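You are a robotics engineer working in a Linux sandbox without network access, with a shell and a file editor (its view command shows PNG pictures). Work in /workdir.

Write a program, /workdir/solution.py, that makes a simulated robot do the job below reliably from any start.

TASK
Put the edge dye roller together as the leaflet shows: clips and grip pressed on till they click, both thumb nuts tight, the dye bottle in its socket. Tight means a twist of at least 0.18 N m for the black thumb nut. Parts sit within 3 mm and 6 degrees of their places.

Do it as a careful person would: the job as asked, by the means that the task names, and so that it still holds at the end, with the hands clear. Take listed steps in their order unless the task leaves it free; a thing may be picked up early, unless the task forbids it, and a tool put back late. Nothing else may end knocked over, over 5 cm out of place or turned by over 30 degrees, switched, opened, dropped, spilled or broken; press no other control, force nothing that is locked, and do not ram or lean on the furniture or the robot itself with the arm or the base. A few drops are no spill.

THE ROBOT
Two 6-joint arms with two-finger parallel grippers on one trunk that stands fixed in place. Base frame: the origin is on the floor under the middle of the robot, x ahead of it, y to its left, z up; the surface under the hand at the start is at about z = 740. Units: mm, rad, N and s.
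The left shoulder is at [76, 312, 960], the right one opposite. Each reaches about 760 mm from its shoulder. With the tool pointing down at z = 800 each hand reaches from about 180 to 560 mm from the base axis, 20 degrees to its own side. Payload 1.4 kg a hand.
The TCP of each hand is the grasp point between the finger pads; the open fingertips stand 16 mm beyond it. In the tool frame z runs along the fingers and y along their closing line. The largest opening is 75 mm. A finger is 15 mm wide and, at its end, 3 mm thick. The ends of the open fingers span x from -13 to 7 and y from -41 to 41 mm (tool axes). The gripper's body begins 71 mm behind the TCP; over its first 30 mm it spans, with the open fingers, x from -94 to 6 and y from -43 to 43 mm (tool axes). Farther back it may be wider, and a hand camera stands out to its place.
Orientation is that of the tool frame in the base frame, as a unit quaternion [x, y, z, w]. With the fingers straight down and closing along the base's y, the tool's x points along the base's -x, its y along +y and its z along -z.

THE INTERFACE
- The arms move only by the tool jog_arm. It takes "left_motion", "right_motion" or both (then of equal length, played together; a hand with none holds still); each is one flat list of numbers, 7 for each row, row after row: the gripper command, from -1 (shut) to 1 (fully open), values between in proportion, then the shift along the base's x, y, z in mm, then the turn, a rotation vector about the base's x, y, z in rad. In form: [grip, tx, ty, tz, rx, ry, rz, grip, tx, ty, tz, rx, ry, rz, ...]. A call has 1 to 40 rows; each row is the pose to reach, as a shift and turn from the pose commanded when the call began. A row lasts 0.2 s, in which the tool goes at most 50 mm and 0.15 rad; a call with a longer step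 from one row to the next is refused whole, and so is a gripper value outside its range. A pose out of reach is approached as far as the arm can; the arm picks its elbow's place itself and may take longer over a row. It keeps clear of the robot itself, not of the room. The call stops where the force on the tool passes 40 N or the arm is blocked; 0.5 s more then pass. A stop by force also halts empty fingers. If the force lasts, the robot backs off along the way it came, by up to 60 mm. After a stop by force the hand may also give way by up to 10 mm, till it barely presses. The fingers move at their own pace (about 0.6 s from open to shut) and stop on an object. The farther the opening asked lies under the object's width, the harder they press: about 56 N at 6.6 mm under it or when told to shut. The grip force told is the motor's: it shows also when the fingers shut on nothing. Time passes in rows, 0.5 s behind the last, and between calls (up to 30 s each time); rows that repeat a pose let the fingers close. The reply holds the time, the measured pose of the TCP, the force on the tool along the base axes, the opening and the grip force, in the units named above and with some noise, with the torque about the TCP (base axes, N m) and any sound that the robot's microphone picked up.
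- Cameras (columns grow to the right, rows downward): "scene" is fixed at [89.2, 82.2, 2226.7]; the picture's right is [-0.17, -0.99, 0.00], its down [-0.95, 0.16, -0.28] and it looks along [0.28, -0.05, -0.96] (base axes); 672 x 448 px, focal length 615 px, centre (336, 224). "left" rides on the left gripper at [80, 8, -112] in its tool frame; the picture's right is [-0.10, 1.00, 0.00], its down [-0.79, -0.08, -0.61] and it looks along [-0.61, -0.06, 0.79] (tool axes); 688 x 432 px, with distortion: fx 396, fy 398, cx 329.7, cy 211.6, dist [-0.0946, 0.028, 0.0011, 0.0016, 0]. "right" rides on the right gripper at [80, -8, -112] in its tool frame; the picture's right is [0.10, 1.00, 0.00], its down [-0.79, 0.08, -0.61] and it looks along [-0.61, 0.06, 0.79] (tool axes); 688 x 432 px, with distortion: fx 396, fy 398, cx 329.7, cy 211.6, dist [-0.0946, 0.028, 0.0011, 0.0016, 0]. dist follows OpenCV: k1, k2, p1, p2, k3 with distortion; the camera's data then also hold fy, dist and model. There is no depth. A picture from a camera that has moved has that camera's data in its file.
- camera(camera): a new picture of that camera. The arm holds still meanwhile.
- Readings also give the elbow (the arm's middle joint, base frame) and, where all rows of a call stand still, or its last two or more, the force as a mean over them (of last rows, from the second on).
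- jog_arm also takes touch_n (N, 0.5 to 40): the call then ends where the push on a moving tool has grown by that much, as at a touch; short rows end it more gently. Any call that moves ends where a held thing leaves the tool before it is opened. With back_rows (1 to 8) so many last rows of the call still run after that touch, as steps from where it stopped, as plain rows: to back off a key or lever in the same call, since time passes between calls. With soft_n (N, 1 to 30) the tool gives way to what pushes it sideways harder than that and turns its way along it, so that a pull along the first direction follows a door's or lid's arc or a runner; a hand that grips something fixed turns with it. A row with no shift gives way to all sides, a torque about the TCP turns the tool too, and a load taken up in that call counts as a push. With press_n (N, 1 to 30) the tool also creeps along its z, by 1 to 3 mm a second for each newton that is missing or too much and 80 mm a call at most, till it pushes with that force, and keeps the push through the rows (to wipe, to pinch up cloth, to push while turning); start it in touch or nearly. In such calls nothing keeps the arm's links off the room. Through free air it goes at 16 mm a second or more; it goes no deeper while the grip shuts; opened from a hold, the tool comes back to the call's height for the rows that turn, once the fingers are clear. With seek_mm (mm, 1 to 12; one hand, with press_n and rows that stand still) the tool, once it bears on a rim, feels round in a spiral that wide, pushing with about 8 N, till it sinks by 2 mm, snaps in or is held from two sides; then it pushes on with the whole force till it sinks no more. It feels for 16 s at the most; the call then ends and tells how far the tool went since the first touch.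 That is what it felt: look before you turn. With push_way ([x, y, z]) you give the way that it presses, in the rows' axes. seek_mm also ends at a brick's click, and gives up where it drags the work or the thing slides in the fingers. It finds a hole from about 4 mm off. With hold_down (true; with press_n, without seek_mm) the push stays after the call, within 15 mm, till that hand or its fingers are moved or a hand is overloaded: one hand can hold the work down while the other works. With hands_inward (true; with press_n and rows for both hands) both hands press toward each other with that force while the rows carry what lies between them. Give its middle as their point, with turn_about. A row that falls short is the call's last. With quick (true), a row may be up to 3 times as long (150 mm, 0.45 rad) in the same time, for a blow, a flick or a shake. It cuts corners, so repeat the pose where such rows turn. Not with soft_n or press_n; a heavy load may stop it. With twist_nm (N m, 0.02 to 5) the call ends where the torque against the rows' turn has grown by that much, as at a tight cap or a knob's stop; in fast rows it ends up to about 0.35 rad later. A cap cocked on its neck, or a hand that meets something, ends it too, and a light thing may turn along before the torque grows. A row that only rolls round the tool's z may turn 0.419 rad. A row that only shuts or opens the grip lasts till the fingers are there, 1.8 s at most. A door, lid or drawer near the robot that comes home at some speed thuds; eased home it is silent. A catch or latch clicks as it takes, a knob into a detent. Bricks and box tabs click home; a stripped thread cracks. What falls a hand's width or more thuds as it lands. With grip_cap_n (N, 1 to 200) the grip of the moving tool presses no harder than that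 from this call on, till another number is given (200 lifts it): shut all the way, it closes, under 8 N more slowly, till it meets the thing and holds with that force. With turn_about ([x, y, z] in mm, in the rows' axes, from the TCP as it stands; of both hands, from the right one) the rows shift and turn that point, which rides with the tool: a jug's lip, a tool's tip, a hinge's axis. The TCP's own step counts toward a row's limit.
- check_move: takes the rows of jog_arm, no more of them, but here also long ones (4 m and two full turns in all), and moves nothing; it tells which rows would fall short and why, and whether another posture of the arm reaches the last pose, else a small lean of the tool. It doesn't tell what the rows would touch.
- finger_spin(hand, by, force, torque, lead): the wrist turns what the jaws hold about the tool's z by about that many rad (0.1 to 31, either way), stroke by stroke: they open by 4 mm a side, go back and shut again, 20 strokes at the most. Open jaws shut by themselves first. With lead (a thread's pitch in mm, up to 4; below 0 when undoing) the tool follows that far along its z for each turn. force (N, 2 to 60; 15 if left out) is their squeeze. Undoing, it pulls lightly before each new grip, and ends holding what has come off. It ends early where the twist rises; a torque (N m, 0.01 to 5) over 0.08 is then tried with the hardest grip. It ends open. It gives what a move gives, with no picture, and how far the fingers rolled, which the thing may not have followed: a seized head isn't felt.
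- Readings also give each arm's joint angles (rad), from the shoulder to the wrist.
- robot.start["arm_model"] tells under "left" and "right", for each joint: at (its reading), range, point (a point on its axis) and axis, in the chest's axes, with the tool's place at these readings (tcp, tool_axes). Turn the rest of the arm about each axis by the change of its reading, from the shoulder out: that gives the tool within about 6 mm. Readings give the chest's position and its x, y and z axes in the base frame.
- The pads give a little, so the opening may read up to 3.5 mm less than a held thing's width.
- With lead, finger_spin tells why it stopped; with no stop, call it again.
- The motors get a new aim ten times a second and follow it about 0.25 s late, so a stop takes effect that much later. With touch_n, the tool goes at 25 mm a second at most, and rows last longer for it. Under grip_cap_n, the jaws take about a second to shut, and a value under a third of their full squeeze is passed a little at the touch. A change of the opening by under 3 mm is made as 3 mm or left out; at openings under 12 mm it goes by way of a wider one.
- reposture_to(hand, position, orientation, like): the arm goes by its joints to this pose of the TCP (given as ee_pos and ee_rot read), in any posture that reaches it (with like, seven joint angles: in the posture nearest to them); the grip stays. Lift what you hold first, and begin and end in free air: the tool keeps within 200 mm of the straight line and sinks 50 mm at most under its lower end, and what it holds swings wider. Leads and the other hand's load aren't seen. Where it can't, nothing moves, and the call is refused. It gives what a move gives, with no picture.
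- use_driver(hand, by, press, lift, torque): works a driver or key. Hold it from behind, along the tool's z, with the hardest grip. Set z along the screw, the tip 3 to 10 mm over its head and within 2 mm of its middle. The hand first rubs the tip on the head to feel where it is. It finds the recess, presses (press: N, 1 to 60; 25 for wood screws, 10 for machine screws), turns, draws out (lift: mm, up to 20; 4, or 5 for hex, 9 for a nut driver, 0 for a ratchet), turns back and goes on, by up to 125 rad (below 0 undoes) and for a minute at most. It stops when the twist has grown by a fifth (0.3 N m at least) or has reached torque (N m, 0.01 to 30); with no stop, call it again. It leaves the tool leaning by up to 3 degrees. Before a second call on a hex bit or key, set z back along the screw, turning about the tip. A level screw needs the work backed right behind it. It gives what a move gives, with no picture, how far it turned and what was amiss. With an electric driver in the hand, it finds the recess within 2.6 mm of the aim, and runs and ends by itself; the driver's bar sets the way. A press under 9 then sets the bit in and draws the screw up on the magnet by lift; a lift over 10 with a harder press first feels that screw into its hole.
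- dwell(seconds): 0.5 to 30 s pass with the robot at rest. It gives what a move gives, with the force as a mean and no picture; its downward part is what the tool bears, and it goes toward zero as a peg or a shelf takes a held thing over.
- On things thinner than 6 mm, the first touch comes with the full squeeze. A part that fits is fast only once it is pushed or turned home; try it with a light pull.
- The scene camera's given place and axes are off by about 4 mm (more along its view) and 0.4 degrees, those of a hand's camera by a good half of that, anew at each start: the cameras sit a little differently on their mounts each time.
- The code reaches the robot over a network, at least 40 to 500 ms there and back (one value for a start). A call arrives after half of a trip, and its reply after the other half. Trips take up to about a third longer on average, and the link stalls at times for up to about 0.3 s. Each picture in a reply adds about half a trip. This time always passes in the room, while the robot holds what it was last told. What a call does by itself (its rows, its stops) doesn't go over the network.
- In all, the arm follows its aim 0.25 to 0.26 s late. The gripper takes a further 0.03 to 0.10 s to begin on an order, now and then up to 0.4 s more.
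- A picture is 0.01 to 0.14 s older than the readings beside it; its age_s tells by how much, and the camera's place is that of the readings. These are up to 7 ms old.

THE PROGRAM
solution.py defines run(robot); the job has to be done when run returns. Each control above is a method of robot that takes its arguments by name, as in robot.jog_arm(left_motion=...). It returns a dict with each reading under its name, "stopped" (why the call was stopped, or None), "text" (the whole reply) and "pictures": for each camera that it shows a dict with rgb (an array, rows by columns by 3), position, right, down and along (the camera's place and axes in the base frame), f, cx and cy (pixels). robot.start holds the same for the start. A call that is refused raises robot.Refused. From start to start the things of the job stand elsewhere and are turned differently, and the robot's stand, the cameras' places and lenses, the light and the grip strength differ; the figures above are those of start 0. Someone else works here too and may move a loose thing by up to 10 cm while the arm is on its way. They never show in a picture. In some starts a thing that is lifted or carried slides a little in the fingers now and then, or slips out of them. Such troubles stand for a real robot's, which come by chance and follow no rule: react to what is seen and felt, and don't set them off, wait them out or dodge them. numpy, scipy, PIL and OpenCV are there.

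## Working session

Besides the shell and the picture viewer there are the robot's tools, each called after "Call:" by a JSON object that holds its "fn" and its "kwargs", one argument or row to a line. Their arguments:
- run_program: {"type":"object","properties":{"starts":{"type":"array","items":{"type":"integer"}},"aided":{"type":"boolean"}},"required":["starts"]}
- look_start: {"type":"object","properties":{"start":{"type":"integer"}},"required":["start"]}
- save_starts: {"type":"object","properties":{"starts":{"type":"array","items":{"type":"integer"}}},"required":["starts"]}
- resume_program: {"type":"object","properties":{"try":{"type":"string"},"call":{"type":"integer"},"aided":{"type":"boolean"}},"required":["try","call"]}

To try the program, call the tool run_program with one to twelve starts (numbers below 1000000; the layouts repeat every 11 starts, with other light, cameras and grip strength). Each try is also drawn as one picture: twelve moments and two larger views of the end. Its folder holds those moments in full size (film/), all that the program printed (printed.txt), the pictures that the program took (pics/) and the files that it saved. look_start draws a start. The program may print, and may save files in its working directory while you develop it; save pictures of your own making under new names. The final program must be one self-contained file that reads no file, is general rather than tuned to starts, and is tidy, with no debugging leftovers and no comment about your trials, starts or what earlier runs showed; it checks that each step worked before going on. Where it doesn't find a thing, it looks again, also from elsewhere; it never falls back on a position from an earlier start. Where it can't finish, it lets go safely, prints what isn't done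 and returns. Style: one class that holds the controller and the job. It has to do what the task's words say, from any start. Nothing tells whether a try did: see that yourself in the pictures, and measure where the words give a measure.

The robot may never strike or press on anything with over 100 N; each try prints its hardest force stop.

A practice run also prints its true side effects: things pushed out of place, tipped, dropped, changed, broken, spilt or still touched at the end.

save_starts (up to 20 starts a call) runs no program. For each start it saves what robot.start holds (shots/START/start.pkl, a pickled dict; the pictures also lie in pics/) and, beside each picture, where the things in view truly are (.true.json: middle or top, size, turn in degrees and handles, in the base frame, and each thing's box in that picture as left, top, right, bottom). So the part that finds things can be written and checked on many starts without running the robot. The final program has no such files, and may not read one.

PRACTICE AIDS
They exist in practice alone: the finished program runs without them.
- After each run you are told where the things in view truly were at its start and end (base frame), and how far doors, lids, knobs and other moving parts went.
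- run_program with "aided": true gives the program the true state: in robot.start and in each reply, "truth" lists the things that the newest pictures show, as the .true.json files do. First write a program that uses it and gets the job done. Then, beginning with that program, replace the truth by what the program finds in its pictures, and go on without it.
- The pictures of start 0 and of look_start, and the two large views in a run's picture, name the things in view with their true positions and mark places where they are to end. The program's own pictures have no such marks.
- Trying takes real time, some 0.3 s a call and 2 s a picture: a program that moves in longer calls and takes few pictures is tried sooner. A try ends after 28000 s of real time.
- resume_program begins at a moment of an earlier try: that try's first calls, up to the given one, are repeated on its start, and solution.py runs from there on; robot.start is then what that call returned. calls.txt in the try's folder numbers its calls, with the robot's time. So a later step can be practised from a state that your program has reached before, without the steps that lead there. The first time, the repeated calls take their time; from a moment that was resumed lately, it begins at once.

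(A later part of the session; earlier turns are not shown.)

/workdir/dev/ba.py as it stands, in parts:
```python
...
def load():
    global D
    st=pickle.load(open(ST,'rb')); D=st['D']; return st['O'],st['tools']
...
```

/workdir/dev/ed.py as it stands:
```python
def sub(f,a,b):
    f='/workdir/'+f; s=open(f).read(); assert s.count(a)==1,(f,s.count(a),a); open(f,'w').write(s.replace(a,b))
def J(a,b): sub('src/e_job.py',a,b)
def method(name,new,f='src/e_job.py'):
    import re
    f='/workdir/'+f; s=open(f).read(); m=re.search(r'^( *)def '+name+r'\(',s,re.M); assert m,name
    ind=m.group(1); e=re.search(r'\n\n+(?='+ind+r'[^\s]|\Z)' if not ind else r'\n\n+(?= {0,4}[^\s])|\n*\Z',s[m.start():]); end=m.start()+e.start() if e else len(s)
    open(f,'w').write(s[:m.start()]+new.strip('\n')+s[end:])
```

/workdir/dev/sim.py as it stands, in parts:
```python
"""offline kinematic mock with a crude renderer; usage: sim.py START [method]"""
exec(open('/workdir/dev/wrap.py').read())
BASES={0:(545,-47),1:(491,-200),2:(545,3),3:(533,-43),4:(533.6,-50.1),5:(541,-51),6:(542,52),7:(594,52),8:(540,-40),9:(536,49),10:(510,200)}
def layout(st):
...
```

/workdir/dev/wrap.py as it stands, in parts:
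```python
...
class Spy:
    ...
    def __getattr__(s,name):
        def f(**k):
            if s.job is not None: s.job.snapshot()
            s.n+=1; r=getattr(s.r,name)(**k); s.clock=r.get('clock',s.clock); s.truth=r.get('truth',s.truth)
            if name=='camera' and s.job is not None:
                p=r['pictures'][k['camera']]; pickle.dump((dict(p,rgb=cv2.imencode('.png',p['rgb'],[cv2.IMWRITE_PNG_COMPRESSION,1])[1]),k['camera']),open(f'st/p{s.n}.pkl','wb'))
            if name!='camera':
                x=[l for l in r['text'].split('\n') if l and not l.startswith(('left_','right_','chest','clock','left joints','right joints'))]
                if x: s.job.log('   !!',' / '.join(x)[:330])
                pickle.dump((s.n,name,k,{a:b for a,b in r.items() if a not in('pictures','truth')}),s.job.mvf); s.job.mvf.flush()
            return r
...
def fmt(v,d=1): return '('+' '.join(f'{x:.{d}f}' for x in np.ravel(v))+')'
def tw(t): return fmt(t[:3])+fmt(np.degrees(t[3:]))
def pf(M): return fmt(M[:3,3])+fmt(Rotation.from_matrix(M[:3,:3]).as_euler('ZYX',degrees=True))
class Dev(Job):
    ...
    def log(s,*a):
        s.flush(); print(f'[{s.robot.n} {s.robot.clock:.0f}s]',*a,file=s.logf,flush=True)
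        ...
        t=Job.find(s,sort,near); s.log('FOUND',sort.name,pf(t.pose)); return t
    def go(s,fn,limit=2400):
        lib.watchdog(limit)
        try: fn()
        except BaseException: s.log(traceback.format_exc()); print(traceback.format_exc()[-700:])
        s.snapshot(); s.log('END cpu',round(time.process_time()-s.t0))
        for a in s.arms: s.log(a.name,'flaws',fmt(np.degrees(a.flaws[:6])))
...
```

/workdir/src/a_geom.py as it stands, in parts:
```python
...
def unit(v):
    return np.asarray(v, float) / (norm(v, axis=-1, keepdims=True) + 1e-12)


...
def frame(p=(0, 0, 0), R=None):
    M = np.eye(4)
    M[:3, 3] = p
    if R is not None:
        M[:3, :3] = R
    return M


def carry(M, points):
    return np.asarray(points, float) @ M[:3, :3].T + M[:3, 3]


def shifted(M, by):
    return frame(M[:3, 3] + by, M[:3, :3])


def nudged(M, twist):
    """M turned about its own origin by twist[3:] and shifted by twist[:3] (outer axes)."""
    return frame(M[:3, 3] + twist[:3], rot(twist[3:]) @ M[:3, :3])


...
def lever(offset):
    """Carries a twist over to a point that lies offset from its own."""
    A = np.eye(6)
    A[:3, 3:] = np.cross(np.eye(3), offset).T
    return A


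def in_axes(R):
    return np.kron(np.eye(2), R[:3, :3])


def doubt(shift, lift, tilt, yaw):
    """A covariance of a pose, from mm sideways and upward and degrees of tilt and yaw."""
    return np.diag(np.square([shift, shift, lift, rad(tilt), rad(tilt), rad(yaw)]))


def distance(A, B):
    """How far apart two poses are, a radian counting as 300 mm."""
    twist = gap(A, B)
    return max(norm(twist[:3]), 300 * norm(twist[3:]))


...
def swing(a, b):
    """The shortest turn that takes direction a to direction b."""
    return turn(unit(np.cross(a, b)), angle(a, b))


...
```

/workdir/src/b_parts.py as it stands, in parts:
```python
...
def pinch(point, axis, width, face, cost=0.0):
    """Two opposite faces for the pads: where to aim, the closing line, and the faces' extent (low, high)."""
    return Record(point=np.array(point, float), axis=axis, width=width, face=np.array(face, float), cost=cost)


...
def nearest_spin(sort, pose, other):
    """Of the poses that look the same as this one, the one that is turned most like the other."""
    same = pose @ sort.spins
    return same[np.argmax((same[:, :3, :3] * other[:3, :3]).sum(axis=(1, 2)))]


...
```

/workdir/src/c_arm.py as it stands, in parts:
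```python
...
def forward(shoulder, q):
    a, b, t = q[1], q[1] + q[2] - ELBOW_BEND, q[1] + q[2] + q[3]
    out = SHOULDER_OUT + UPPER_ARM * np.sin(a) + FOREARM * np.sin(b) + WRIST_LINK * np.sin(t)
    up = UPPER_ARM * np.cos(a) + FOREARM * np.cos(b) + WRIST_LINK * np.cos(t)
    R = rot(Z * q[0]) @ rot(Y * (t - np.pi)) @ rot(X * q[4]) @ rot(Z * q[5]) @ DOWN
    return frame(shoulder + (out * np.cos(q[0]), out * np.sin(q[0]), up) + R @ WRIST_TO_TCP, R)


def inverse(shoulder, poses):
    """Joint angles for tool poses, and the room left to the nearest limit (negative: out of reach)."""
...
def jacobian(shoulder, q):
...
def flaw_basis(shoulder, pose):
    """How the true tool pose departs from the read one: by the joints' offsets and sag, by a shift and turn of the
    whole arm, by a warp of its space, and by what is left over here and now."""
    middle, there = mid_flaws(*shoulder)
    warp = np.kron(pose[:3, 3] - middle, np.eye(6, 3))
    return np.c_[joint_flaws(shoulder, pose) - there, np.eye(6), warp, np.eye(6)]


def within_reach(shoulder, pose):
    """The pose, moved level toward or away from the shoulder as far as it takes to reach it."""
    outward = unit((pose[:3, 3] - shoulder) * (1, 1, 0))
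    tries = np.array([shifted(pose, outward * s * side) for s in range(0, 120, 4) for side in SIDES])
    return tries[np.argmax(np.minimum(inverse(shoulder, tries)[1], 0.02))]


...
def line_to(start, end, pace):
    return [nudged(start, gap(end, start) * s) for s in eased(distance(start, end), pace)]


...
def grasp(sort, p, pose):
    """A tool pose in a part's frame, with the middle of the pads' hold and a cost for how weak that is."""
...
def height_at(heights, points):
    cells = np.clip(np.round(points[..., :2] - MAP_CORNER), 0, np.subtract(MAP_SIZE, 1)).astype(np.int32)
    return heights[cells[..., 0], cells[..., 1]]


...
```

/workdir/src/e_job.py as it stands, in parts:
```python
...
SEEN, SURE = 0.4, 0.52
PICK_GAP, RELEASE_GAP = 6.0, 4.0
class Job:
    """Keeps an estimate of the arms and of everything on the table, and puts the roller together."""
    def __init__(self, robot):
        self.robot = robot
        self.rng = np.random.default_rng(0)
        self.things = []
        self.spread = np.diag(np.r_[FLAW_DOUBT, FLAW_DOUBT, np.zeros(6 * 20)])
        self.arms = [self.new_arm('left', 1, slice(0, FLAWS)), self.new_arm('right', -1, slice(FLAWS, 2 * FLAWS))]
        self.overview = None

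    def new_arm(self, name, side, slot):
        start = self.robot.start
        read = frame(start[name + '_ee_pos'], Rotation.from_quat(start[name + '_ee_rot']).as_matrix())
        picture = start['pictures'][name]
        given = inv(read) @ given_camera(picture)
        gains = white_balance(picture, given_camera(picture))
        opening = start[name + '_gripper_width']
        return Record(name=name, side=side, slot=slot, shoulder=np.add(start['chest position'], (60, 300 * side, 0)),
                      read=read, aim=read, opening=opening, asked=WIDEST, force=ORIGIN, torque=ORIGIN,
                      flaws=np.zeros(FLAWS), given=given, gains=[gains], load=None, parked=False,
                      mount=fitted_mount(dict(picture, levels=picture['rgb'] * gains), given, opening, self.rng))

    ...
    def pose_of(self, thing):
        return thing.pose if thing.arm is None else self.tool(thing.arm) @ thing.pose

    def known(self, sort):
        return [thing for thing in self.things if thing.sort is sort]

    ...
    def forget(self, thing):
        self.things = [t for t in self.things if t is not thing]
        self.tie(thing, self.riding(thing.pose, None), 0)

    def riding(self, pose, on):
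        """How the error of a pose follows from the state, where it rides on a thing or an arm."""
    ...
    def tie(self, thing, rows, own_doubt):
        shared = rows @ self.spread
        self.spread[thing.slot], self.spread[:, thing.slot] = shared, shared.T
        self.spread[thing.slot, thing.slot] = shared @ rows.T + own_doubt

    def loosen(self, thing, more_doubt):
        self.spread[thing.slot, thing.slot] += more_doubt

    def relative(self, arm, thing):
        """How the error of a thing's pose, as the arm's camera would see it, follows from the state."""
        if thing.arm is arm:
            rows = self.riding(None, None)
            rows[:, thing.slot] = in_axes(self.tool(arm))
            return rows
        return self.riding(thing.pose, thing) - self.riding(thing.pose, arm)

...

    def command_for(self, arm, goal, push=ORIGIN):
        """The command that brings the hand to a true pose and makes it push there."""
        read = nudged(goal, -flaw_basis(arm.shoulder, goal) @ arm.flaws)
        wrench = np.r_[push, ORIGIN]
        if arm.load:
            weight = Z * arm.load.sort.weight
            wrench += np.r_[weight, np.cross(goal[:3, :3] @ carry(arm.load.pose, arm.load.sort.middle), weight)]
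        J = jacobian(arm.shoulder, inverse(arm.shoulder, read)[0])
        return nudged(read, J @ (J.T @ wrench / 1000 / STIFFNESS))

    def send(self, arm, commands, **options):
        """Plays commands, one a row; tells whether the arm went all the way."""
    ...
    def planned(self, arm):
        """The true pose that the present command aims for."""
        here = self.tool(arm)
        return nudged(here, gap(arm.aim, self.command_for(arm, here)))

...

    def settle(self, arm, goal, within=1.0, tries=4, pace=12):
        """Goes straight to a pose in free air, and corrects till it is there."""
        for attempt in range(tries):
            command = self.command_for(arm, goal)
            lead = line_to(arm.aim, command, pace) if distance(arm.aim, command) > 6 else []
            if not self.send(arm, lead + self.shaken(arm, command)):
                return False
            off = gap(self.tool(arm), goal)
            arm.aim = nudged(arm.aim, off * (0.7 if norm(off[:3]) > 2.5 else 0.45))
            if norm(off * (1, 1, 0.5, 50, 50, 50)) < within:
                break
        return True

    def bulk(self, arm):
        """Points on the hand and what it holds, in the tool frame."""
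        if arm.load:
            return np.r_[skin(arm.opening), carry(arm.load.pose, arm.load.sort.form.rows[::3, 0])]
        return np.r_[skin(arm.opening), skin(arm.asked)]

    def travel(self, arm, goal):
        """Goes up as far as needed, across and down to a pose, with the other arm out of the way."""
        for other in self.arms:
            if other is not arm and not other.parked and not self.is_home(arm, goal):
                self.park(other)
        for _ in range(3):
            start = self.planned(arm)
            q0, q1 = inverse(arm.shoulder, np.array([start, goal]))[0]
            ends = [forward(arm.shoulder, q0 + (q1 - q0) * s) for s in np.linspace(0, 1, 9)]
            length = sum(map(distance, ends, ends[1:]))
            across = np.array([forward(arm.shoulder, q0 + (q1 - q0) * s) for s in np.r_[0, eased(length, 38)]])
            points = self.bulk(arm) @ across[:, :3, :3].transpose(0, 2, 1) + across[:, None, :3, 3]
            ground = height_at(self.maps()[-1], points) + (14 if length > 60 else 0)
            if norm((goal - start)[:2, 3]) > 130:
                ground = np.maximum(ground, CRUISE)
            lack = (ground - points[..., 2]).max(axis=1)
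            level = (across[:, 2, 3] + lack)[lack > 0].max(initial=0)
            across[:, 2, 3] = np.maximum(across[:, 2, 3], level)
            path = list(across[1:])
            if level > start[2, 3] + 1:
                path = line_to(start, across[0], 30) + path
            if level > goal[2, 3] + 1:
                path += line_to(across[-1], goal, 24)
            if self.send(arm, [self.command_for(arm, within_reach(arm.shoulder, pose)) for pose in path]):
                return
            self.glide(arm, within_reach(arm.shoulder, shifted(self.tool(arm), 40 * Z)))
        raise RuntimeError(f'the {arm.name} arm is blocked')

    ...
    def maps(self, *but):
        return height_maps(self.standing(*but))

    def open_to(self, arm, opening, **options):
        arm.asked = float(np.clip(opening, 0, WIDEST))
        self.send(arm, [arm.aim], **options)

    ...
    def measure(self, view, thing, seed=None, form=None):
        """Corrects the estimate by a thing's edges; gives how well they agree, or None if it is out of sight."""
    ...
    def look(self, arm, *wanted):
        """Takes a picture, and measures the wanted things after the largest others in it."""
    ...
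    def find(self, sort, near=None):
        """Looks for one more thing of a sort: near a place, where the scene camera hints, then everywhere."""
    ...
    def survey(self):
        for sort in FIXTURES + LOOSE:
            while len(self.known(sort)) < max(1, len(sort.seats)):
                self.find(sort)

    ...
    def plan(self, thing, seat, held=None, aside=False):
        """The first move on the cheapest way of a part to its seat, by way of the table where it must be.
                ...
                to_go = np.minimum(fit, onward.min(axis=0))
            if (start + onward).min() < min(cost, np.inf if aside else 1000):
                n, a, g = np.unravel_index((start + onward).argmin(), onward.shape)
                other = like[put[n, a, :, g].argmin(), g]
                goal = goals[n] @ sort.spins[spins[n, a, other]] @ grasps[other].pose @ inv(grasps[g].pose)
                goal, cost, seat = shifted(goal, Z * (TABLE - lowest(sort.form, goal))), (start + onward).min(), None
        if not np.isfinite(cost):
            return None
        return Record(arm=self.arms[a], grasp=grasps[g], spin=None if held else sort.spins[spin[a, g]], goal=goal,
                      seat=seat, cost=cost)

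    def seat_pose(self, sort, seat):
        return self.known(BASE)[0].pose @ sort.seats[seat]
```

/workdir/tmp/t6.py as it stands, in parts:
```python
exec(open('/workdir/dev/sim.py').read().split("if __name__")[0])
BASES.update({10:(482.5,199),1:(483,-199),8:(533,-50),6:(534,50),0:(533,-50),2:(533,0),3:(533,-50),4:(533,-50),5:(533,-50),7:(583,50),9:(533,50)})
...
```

```bash
cd /workdir; cat > /tmp/e1.py <<'E'
exec(open('/workdir/dev/ed.py').read())
method('command_for','''
    def command_for(self, arm, goal, push=ORIGIN, sway=0.0):
        """The command that brings the hand to a true pose and makes it push there.

        sway: how far to lean on each joint besides, as a multiple of what its friction takes up."""
        read = nudged(goal, -flaw_basis(arm.shoulder, goal) @ arm.flaws)
        wrench = np.r_[push, ORIGIN]
        if arm.load:
            weight = Z * arm.load.sort.weight
            wrench += np.r_[weight, np.cross(goal[:3, :3] @ carry(arm.load.pose, arm.load.sort.middle), weight)]
        q = inverse(arm.shoulder, read)[0]
        give = jacobian(arm.shoulder, q).T @ wrench / 1000 / STIFFNESS + DRAG * sway
        return nudged(read, gap(forward(arm.shoulder, q + give), forward(arm.shoulder, q)))
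''')
method('shaken','''
    def shaken(self, arm, goal, push=ORIGIN):
        """Commands that rock each joint through its friction, so that it stops near the goal."""
        return [self.command_for(arm, goal, push, sway) for sway in (1.8, -1.5, 1.2, -0.9, 0.6, 0)]
''')
J('''            if not self.send(arm, lead + self.shaken(arm, command)):''','''            if not self.send(arm, lead + self.shaken(arm, goal)):''')
J('''    def settle(self, arm, goal,''','''    def creep(self, arm, goal, pace=2.0, sway=1.3, push=ORIGIN):
        """Goes slowly and straight to a pose, rocking the joints so that their friction doesn't bend the way."""
        start = self.planned(arm)
        count = max(2, int(distance(start, goal) / pace) + 1)
        return self.send(arm, [
            self.command_for(arm, nudged(start, gap(goal, start) * min(1, (k + 1) / count)), push,
                             sway * (-1) ** k * min(1, (count + 3 - k) / 4)) for k in range(count + 4)])

    def settle(self, arm, goal,''')
J('''    def travel(self, arm, goal):''','''    def raised(self, arm, pose):
        """The pose, lifted clear of what stands below it and brought within reach."""
        points = carry(pose, self.bulk(arm))
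        lack = (height_at(self.maps()[-1], points) - points[:, 2]).max()
        return within_reach(arm.shoulder, shifted(pose, Z * max(lack, 0)))

    def travel(self, arm, goal):''')
s=open('/workdir/src/e_job.py').read()
s+='''
    # ------------------------------------------------------------ taking and letting go

    def stand_off(self, arm, pose, back=45):
        """Goes to where the camera overlooks what a hand at that pose would reach."""
        self.travel(arm, self.raised(arm, shifted(pose, 10 * Z - back * pose[:3, 2])))

    def over(self, thing, tool):
        """The tool pose, moved up along its pads till the fingertips clear a part."""
        top = carry(thing.pose, thing.sort.form.corners)[:, 2].max()
        height = np.clip(top - carry(tool, FINGER_SKIN)[:, 2].min() + 5, 8, 45)
        return shifted(tool, height * unit(Z - tool[2, 1] * tool[:3, 1]))

    def lose(self, thing, why):
        self.last_seen[thing.sort.name] = carry(self.pose_of(thing), thing.sort.middle)
        if thing.arm:
            thing.arm.load = None
        self.forget(thing)
        raise LookupError(f'the {thing.sort.name} {why}')

    def close_in(self, arm, thing, grasp):
        """Brings the open fingers round a standing part."""
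        arm.asked = WIDEST
        self.stand_off(arm, self.over(thing, thing.pose @ grasp.pose))
        self.loosen(thing, doubt(1.5, 0.3, 0.5, 1.5))
        self.look(arm, thing)
        if (thing.agreement or 0) < SEEN:
            self.lose(thing, 'is not where it was')
        arm.asked = min(grasp.pinch.width + 2 * PICK_GAP, WIDEST)
        self.travel(arm, self.over(thing, thing.pose @ grasp.pose))
        self.settle(arm, self.over(thing, thing.pose @ grasp.pose), within=1.5, tries=2)
        self.look(arm, thing)
        self.creep(arm, thing.pose @ grasp.pose, pace=3)
        for _ in range(3):
            self.look(arm, thing)
            off = gap(self.tool(arm), thing.pose @ grasp.pose)
            if norm(off * (1, 1, 1, 40, 40, 40)) < 1.7:
                break
            self.settle(arm, thing.pose @ grasp.pose, tries=2)

    def slide_doubt(self, thing, slide, twist):
        """The covariance of a held part's pose after it may have slid between the pads."""
        carried = lever(thing.pose[:3, 3] - (0, 0, 9))
        sizes = np.r_[slide, 0.2 + slide / 20, slide, rad((0.3 + twist / 12, twist, 0.3 + twist / 12))]
        return carried @ np.diag(sizes ** 2) @ carried.T

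    def take_hold(self, arm, thing, pinch):
        """Shuts the fingers, which squares the part to the pads."""
        pose = inv(self.tool(arm)) @ thing.pose
        self.open_to(arm, 0)
        if not pinch.width - 4.5 < arm.opening < pinch.width + 2:
            self.open_to(arm, pinch.width + 2 * PICK_GAP + 4)
            self.creep(arm, self.over(thing, self.tool(arm)), pace=4)
            self.lose(thing, 'was missed')
        point, axis = carry(pose, pinch.point), pose[:3, :3] @ pinch.axis
        R = swing(axis, Y * np.sign(axis[1])) @ pose[:3, :3]
        thing.pose, thing.arm, thing.seat = frame(point * (1, 0, 1) - R @ pinch.point, R), arm, None
        arm.load, arm.pinch = thing, pinch
        self.tie(thing, self.riding(None, None), self.slide_doubt(thing, 1.0, 2.0) + doubt(0.3, 0.3, 0.5, 0.5))

    def check_hold(self, arm, *wanted, slide=1.0):
        """Measures the held part, and what lies beyond it."""
        thing = arm.load
        self.loosen(thing, self.slide_doubt(thing, slide, 1.5 * slide))
        view = self.look(arm, thing, *wanted)
        if (thing.agreement or 0) < SEEN:
            self.loosen(thing, self.slide_doubt(thing, 5, 12))
            self.measure(view, thing)
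        if arm.opening < arm.pinch.width - 4.5:
            self.lose(thing, 'has slipped out')

    def pick(self, thing, move):
        arm = move.arm
        thing.pose = thing.pose @ move.spin
        self.close_in(arm, thing, move.grasp)
        self.take_hold(arm, thing, move.grasp.pinch)
        self.creep(arm, shifted(self.tool(arm), 22 * Z), pace=3)
        self.check_hold(arm)

    def let_go(self, arm):
        """Takes the push off, opens the fingers and draws them away."""
        thing, tool = arm.load, self.tool(arm)
        rows = self.riding(self.pose_of(thing), arm) + self.relative(arm, thing)
        thing.pose, thing.arm, arm.load = self.pose_of(thing), None, None
        self.tie(thing, rows, doubt(0.8, 0.8, 1.2, 1.2))
        self.send(arm, line_to(arm.aim, arm.read, 15))
        self.open_to(arm, arm.pinch.width + 2 * RELEASE_GAP)
        self.creep(arm, within_reach(arm.shoulder, self.over(thing, tool)), pace=3)
        self.stand_off(arm, self.planned(arm), 35)
        self.open_to(arm, WIDEST)

    def set_down(self, arm, goal):
        """Lays the held part on the table, and sees how it has come to lie."""
        thing = arm.load
        self.travel(arm, self.raised(arm, shifted(goal @ inv(thing.pose), 20 * Z)))
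        self.check_hold(arm, slide=2)
        self.settle(arm, shifted(goal @ inv(thing.pose), 8 * Z), within=2, tries=2)
        for _ in range(5):
            self.creep(arm, shifted(self.planned(arm), -6 * Z))
            if self.tool(arm)[2, 3] - self.planned(arm)[2, 3] > 3.5:
                break
        self.let_go(arm)
        self.forget(thing)
        return self.find(thing.sort, carry(thing.pose, thing.sort.middle))

    # ------------------------------------------------------------ fitting

    def off_seat(self, thing, seat):
        """The twist from a part's seat to where it is, in the base's axes."""
        goal, pose = self.seat_pose(thing.sort, seat), self.pose_of(thing)
        if thing.sort.round:
            R = swing(goal[:3, :3] @ thing.sort.axis, pose[:3, :3] @ thing.sort.axis) @ goal[:3, :3]
            pose = frame(pose[:3, 3], R)
        return in_axes(goal).T @ gap(nearest_spin(thing.sort, pose, goal), goal)

    def height_left(self, thing, seat):
        return -self.off_seat(thing, seat)[:3] @ thing.sort.way

    def entering(self, thing, move, height, aside=ORIGIN):
        """The tool pose that holds a part at some height before its seat."""
        seat = self.seat_pose(thing.sort, move.seat)
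        return seat @ frame(aside - height * thing.sort.way) @ move.end_spin @ inv(thing.pose)

    def line_up(self, thing, move, height):
        arm, base = thing.arm, self.known(BASE)[0]
        for _ in range(4):
            self.settle(arm, self.entering(thing, move, height), within=0.8, tries=3)
            self.check_hold(arm, base, slide=0.3)
            off = self.off_seat(thing, move.seat)
            if norm(np.r_[np.cross(off[:3], thing.sort.way), off[3:] * 40]) < 1.2:
                break

    def feel_in(self, thing, move):
        """Lowers a lined-up part in short steps, rocking it harder where it sticks; tells whether it went home."""
        arm, stuck = thing.arm, 0
        for _ in range(14):
            before = self.height_left(thing, move.seat)
            height = min(before, thing.sort.entry + 1.5) - 6.5
            self.creep(arm, self.entering(thing, move, height), pace=1.2, sway=1.3 + 0.6 * stuck)
            left = self.height_left(thing, move.seat)
            self.note('feel', thing, move.seat, height)
            if left < 1.5 and height < -3:
                return True
            stuck = stuck + 1 if left > before - 1.5 else 0
            if stuck > 2:
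                break
        return False

    def press(self, thing, move):
        arm = thing.arm
        way = self.seat_pose(thing.sort, move.seat)[:3, :3] @ thing.sort.way
        for force in (6, 12, 18, 24):
            self.send(arm, line_to(arm.aim, self.command_for(arm, self.tool(arm), way * force), 6)
                      + self.shaken(arm, self.tool(arm), way * force))
            self.note('press', thing, move.seat, force)
            if 'click' in self.reply['text']:
                break
        self.send(arm, line_to(arm.aim, arm.read, 15))
        return True

    def note(self, *what):
        pass

    def insert(self, thing, move):
        arm, sort, base = thing.arm, thing.sort, self.known(BASE)[0]
        self.travel(arm, self.raised(arm, self.entering(thing, move, sort.entry + 12)))
        self.check_hold(arm, base, slide=2)
        for attempt in range(6):
            self.line_up(thing, move, sort.entry + 4)
            self.note('lined up', thing, move.seat, attempt)
            home = self.feel_in(thing, move)
            self.check_hold(arm, base, slide=1.5)
            self.note('looked', thing, move.seat, home)
            if sort in (CLIP, GRIP) and self.height_left(thing, move.seat) < sort.entry - 1.5:
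                self.press(thing, move)
                self.check_hold(arm, base, slide=1.5)
                self.note('pressed', thing, move.seat, home)
            if self.height_left(thing, move.seat) < 1.5:
                return True
            self.creep(arm, self.entering(thing, move, sort.entry + 5))
        raise RuntimeError(f'the {sort.name} does not go in')

    def sits(self, thing, seat):
        off = self.off_seat(thing, seat)
        return (thing.agreement or 0) > SEEN and norm(off[:3]) < 2.4 and norm(off[3:]) < rad(4.5)

    def loose(self, sort):
        """The parts of a sort that are still to be fitted; looks for those that are missing."""
        while len(self.known(sort)) < len(sort.seats):
            self.find(sort, self.last_seen.pop(sort.name, None))
        return [thing for thing in self.known(sort) if thing.seat is None]

    def install(self, sort):
        """Brings one more part of a sort to a free seat."""
        for _ in range(10):
            try:
                seats = set(range(len(sort.seats))) - {thing.seat for thing in self.known(sort)}
                moves = [(self.plan(thing, seat), thing) for thing in self.loose(sort) for seat in seats]
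                move, thing = min(moves, key=lambda m: m[0].cost if m[0] else np.inf)
                if move is None:
                    raise RuntimeError(f'the {sort.name} cannot be reached')
                self.pick(thing, move)
                if move.seat is None:
                    self.set_down(move.arm, move.goal)
                    continue
                self.insert(thing, move)
                self.let_go(move.arm)
                self.look(move.arm, self.known(BASE)[0], thing)
                self.note('released', thing, move.seat, self.sits(thing, move.seat))
                if self.sits(thing, move.seat):
                    thing.seat = move.seat
                    return
            except LookupError as mishap:
                print(mishap)
        raise RuntimeError(f'the {sort.name} could not be fitted')

    def clear_base(self):
        """Takes away the loose parts that lie on the base."""
        for _ in range(8):
            base = self.known(BASE)[0]
            on_base = [t for sort in LOOSE for t in self.loose(sort) if (
                np.abs(carry(inv(base.pose) @ t.pose, sort.form.corners)[:, :2]) < (82, 102)).all(axis=1).any()]
            if not on_base:
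                return
            move = self.plan(on_base[0], 0, aside=True)
            if move is None:
                raise RuntimeError(f'the {on_base[0].sort.name} cannot be taken off the base')
            try:
                self.pick(on_base[0], move)
                self.set_down(move.arm, move.goal)
            except LookupError as mishap:
                print(mishap)

    def work(self, steps=STEPS):
        self.survey()
        self.clear_base()
        for sort in steps:
            while self.loose(sort):
                self.install(sort)
'''
open('/workdir/src/e_job.py','w').write(s)
J('''        self.overview = None

    def new_arm''','''        self.overview = None
        self.last_seen = {}

    def new_arm''')
J("load=None, parked=False,","load=None, pinch=None, parked=False,")
J('''goal=goal,
                      seat=seat, cost=cost)''','''goal=goal,
                      end_spin=sort.spins[end_spin[a, g]], seat=seat, cost=cost)''')
sub('dev/wrap.py','''    def go(s,fn''','''    def note(s,what,thing,seat,*x):
        a=thing.arm; s.log(what,thing.sort.name,seat,tw(s.off_seat(thing,seat)),*[round(v,1) if isinstance(v,float) else v for v in x],*(('F',fmt(a.force),'lag',fmt(s.tool(a)[:3,3]-s.planned(a)[:3,3])) if a else ()))
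    def pick(s,thing,move):
        T=thing.pose@move.spin@move.grasp.pose; G=move.goal@move.grasp.pose
        s.log('PICK',thing.sort.name,pf(thing.pose),move.arm.name,'seat',move.seat,f'cost {move.cost:.1f} w {move.grasp.pinch.width} z',fmt(T[:3,2],2),'x',fmt(T[:3,0],2),'-> z',fmt(G[:3,2],2),'x',fmt(G[:3,0],2)); Job.pick(s,thing,move)
        s.log('held',f'open {move.arm.opening}','vs plan',tw(gap(thing.pose@move.grasp.pose,np.eye(4))))
    def lose(s,thing,why):
        s.log('LOST',thing.sort.name,why); Job.lose(s,thing,why)
    def go(s,fn''')
sub('dev/wrap.py',"'left joints','right joints'","'left joints','right joints'")
sub('dev/sim.py',"BASES={0:(545,-47),1:(491,-200),2:(545,3),3:(533,-43),4:(533.6,-50.1),5:(541,-51),6:(542,52),7:(594,52),8:(540,-40),9:(536,49),10:(510,200)}","BASES={10:(482.5,199),1:(483,-199),8:(533,-50),6:(534,50),0:(533,-50),2:(533,0),3:(533,-50),4:(533,-50),5:(533,-50),7:(583,50),9:(533,50)}")
E
python3 /tmp/e1.py && cd /workdir && (time timeout 560 python3 dev/sim.py 3); tail -n 90 runs/sim3/log.txt | cut -c1-220
```

```text
Traceback (most recent call last):
  File "<string>", line 66, in go
  File "/workdir/src/e_job.py", line 734, in work
    self.install(sort)
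    ~~~~~~~~~~~~^^^^^^
  File "/workdir/src/e_job.py", line 696, in install
    raise RuntimeError(f'the {sort.name} cannot be reached')
RuntimeError: the trough cannot be reached

       pic5 r
[5 13s] recognise base (537 -54 784) 45 0.67 (533.0 -50.1 739.8)(-0.0 -0.0 -0.0) 
       base:0.67(1.1 1.6 -0.2)0.0
[5 13s] FOUND base (533.0 -50.1 740.0)(-0.0 -0.0 -0.0)
       pic8 l base:0.65(-0.1 -0.1 -0.1)0.1
[8 22s] recognise parts board (555 236 750) 45 0.74 (557.6 239.0 739.9)(-2.0 -0.0 -0.1) 
       parts b:0.74(1.7 -1.3 -0.1)4.0
[8 22s] FOUND parts board (557.5 239.1 740.0)(-2.0 -0.0 -0.0)
       pic11 r base:0.68(0.3 0.2 -0.1)0.0
[11 30s] recognise roller rest (450 -331 762) 45 0.72 (451.9 -328.7 739.8)(-9.0 0.0 0.0) 
       roller :0.72(28.1 -3.9 -0.2)33.0
[11 30s] FOUND roller rest (451.5 -328.8 740.0)(-9.1 0.0 0.0)
       pic14 l parts b:0.76(-0.1 0.4 0.1)0.1 wiper:0.82(0.0 -0.0 -0.0)0.1 cheek:0.81(-0.0 -0.0 -0.0)0.0
[14 38s] recognise bottle (734 278 788) 45 0.69 (735.3 277.3 739.3)(-1.8 0.1 0.1) 
       bottle:0.68(0.9 -0.6 -0.5)0.1
       pic16 l parts b:0.65(0.1 0.0 0.1)0.0 wiper:0.79(-0.0 -0.0 -0.0)0.0 bottle:0.70(0.0 -0.6 -0.4)0.1
[16 41s] FOUND bottle (735.4 277.1 739.9)(0.0 0.0 0.1)
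       pic18 l parts b:0.84(-1.0 0.4 0.4)0.2 bottle:0.69(0.1 0.3 0.2)0.1 cheek:0.66(-0.1 0.0 -0.1)0.2
[18 47s] recognise trough (499 470 754) 45 0.63 (501.0 470.9 739.1)(53.0 0.0 -0.1) 
       trough:0.63(2.3 1.2 -0.8)8.0
       pic20 l parts b:0.84(0.1 -0.2 -0.3)0.1 cheek:0.78(0.1 -0.0 -0.1)0.1 wiper:- trough:0.60(-0.2 0.1 0.0)0.0
[20 50s] FOUND trough (500.8 471.0 739.9)(53.0 -0.0 0.0)
       pic23 r
[23 59s] recognise nut (584 -580 752) 45 0.72 (586.3 -583.0 738.1)(0.6 0.2 0.1) 
       nut:0.73(2.8 -2.8 -1.9)0.2
       pic25 r nut:0.73(-1.8 -0.5 0.1)0.1
[25 63s] FOUND nut (587.0 -583.1 740.0)(0.0 0.0 0.0)
       pic27 r
[27 70s] recognise nut (702 -227 752) 45 0.74 (706.6 -225.6 739.5)(1.5 0.3 -0.0) 
       nut:0.74(1.0 0.2 -0.5)0.1
       pic29 r nut:0.74(-0.4 -0.8 -0.0)0.1
[29 72s] FOUND nut (706.6 -226.1 740.0)(-0.0 0.1 -0.0)
       pic32 l parts b:0.74(-0.0 -0.1 0.0)0.1 base:0.69(-0.1 0.2 -0.0)0.0 cheek:0.74(0.1 -0.1 -0.0)0.1
[32 84s] recognise clip (428 284 747) 45 0.75 (428.3 284.0 740.0)(86.0 -0.0 -0.0) 
       clip:0.75(0.1 0.3 -0.0)3.9
       pic34 l parts b:0.84(0.1 -0.1 -0.1)0.0 base:- cheek:0.76(0.0 0.0 0.0)0.0 clip:0.76(-0.1 0.0 0.1)0.0
[34 86s] FOUND clip (428.2 284.1 740.0)(86.1 -0.0 -0.0)
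       pic36 l parts b:0.77(0.1 0.2 0.2)0.0 wiper:0.86(-0.0 0.1 0.0)0.0 bottle:0.75(-0.4 0.5 0.5)0.1
[36 91s] recognise clip (661 178 748) 45 0.72 (662.2 179.8 740.0)(62.9 -0.0 0.0) 
       clip:0.72(-0.2 -0.4 0.0)3.0
       pic38 l parts b:0.75(-0.0 0.1 0.1)0.0 cheek:0.80(-0.0 0.0 0.1)0.0 base:0.68(-0.2 0.1 0.1)0.0 clip:0.73(0.1 0.1 -0.1)0.1
[38 95s] FOUND clip (662.3 179.9 740.0)(62.9 -0.0 0.0)
[38 95s] PICK trough (500.5 471.0 739.8)(53.0 -0.0 0.0) left seat 0 cost 2.5 w 52 z (0.37 0.49 -0.79) x (-0.48 -0.63 -0.61) -> z (0.61 0.00 -0.79) x (-0.79 0.00 -0.61)
       pic40 l trough:0.44(-0.2 0.2 0.4)0.1
       pic43 l trough:0.52(-0.1 -0.1 0.2)0.0
       pic45 l trough:0.58(-0.0 -0.0 0.1)0.0
       pic48 l trough:0.62(0.0 0.0 -0.0)0.0
[48 114s] held open 51 vs plan (-0.0 -0.0 -0.1)(-0.0 -0.0 -0.0)
       pic50 l roller :0.08(0.0 0.0 0.0)0.0 parts b:0.78(-0.0 0.0 0.1)0.0 trough:0.67(0.1 0.0 0.1)0.1 base:0.67(0.3 -0.1 -0.0)0.1
       pic53 l roller :0.07(0.0 0.0 0.0)0.0 trough:0.74(0.0 0.0 0.0)0.1 base:0.70(0.1 -0.0 -0.0)0.0
[53 126s] lined up trough 0 (0.5 -0.3 18.8)(0.1 -0.1 0.0) 0 F (0.5 0.3 0.0) lag (0.2 -0.2 0.4)
[54 129s] feel trough 0 (0.3 -0.2 9.4)(-0.0 -0.1 0.0) 9.0 F (0.5 0.3 0.0) lag (0.3 -0.2 0.4)
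[55 132s] feel trough 0 (0.3 -0.2 3.3)(-0.0 -0.1 0.0) 2.9 F (0.5 0.3 0.0) lag (0.3 -0.2 0.4)
[56 135s] feel trough 0 (0.3 -0.2 -2.7)(-0.0 -0.1 0.0) -3.2 F (0.5 0.3 0.0) lag (0.3 -0.2 0.4)
       pic57 l trough:0.56(-0.1 -0.0 -0.1)0.2 base:0.74(0.1 0.0 0.0)0.0
[57 135s] looked trough 0 (0.1 -0.3 -2.9)(-0.1 0.1 -0.0) True F (0.5 0.3 0.0) lag (0.3 -0.2 0.4)
       pic63 l roller :0.73(0.1 0.1 -0.0)0.0 parts b:0.75(-0.0 0.0 -0.0)0.0 base:0.63(0.0 -0.0 0.0)0.0 trough:0.76(-1.5 1.0 -2.0)0.8
[63 142s] released trough 0 (-1.4 0.7 -4.8)(0.5 0.5 -0.1) False
[63 142s] PICK trough (531.6 -49.2 747.3)(179.8 -0.5 -0.6) right seat 0 cost 5.2 w 52 z (0.25 0.01 -0.97) x (-0.97 0.01 -0.25) -> z (0.26 0.00 -0.97) x (-0.97 0.00 -0.26)
       pic66 r base:0.60(0.4 0.2 0.6)0.1 parts b:0.76(-0.0 0.0 0.0)0.0 roller :0.73(-0.0 0.0 -0.1)0.0 trough:0.85(-0.0 -0.2 -0.1)0.4
       pic69 r base:0.61(0.2 -0.0 0.2)0.0 parts b:0.77(-0.1 -0.0 0.2)0.0 trough:0.84(0.0 0.1 -0.1)0.0
       pic71 r base:0.59(0.0 -0.0 0.1)0.0 parts b:0.79(-0.0 0.0 -0.0)0.0 trough:0.83(0.0 0.0 -0.0)0.0
       pic74 r base:0.62(0.1 0.0 0.1)0.0 parts b:0.76(-0.1 0.0 0.1)0.0 roller :0.11(0.0 0.0 0.0)0.0 trough:0.74(0.1 -0.1 -0.0)0.2
[74 167s] held open 51 vs plan (0.0 0.1 0.1)(0.2 -0.1 -0.1)
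       pic76 r parts b:0.76(-0.1 -0.0 0.1)0.0 roller :0.15(0.0 0.0 0.0)0.0 bottle:0.71(-0.2 0.3 0.3)0.1 trough:0.74(0.0 0.0 -0.0)0.0 base:0.59(-0.1 -0.0 0.0)0.0
       pic79 r parts b:0.75(0.1 -0.0 0.1)0.0 roller :0.12(0.0 0.0 0.0)0.0 bottle:0.70(-0.1 0.2 0.0)0.0 trough:0.74(-0.0 -0.0 0.0)0.0 base:0.62(-0.1 -0.1 0.0)0.0
[79 173s] lined up trough 0 (0.5 0.3 18.9)(0.1 -0.1 0.0) 0 F (0.3 0.6 0.3) lag (0.2 0.1 0.5)
[80 177s] feel trough 0 (0.3 0.2 9.5)(0.0 -0.1 0.0) 9.0 F (0.3 0.6 0.3) lag (0.3 0.1 0.5)
[81 180s] feel trough 0 (0.4 0.2 3.6)(0.0 -0.1 0.0) 3.0 F (0.3 0.6 0.3) lag (0.3 0.2 0.5)
[82 183s] feel trough 0 (0.4 0.2 -2.4)(0.0 -0.1 0.0) -2.9 F (0.3 0.6 0.3) lag (0.3 0.2 0.5)
[83 185s] feel trough 0 (0.4 0.2 -8.4)(0.0 -0.1 -0.0) -8.9 F (0.3 0.6 0.3) lag (0.3 0.2 0.5)
       pic84 r parts b:0.78(0.0 -0.1 0.2)0.0 trough:0.82(-0.0 0.1 -0.0)0.2 base:0.58(0.1 0.1 -0.0)0.0
[84 185s] looked trough 0 (0.3 0.3 -8.5)(0.2 0.0 0.0) True F (0.3 0.6 0.3) lag (0.3 0.2 0.5)
       pic90 r parts b:0.78(0.1 0.0 0.1)0.0 roller :0.73(0.0 0.0 0.0)0.0 bottle:0.70(-0.1 0.2 0.0)0.0 base:0.60(0.0 -0.0 -0.0)0.0 trough:0.85(-0.8 -0.5 -1.0)0.3
[90 193s] released trough 0 (-0.5 -0.2 -9.5)(-0.1 0.1 -0.0) False
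[90 193s] Traceback (most recent call last):
  File "<string>", line 66, in go
  File "/workdir/src/e_job.py", line 734, in work
    self.install(sort)
    ~~~~~~~~~~~~^^^^^^
  File "/workdir/src/e_job.py", line 696, in install
    raise RuntimeError(f'the {sort.name} cannot be reached')
RuntimeError: the trough cannot be reached

[90 193s] END cpu 21
[90 193s] left flaws (0.0 -0.1 -0.0 0.0 -0.0 0.0)
[90 193s] right flaws (-0.1 0.4 0.0 -0.0 0.2 0.1)
real	0m21.727s
user	0m20.760s
sys	0m0.927s
```

```bash
cd /workdir; cat > solution.py <<'E'
exec(open('/workdir/dev/wrap.py').read())
def run(robot):
    j=Dev(robot); j.go(lambda:j.work([s for s in STEPS if s is not NUT]),700)
E
```

```text
(no output)
```

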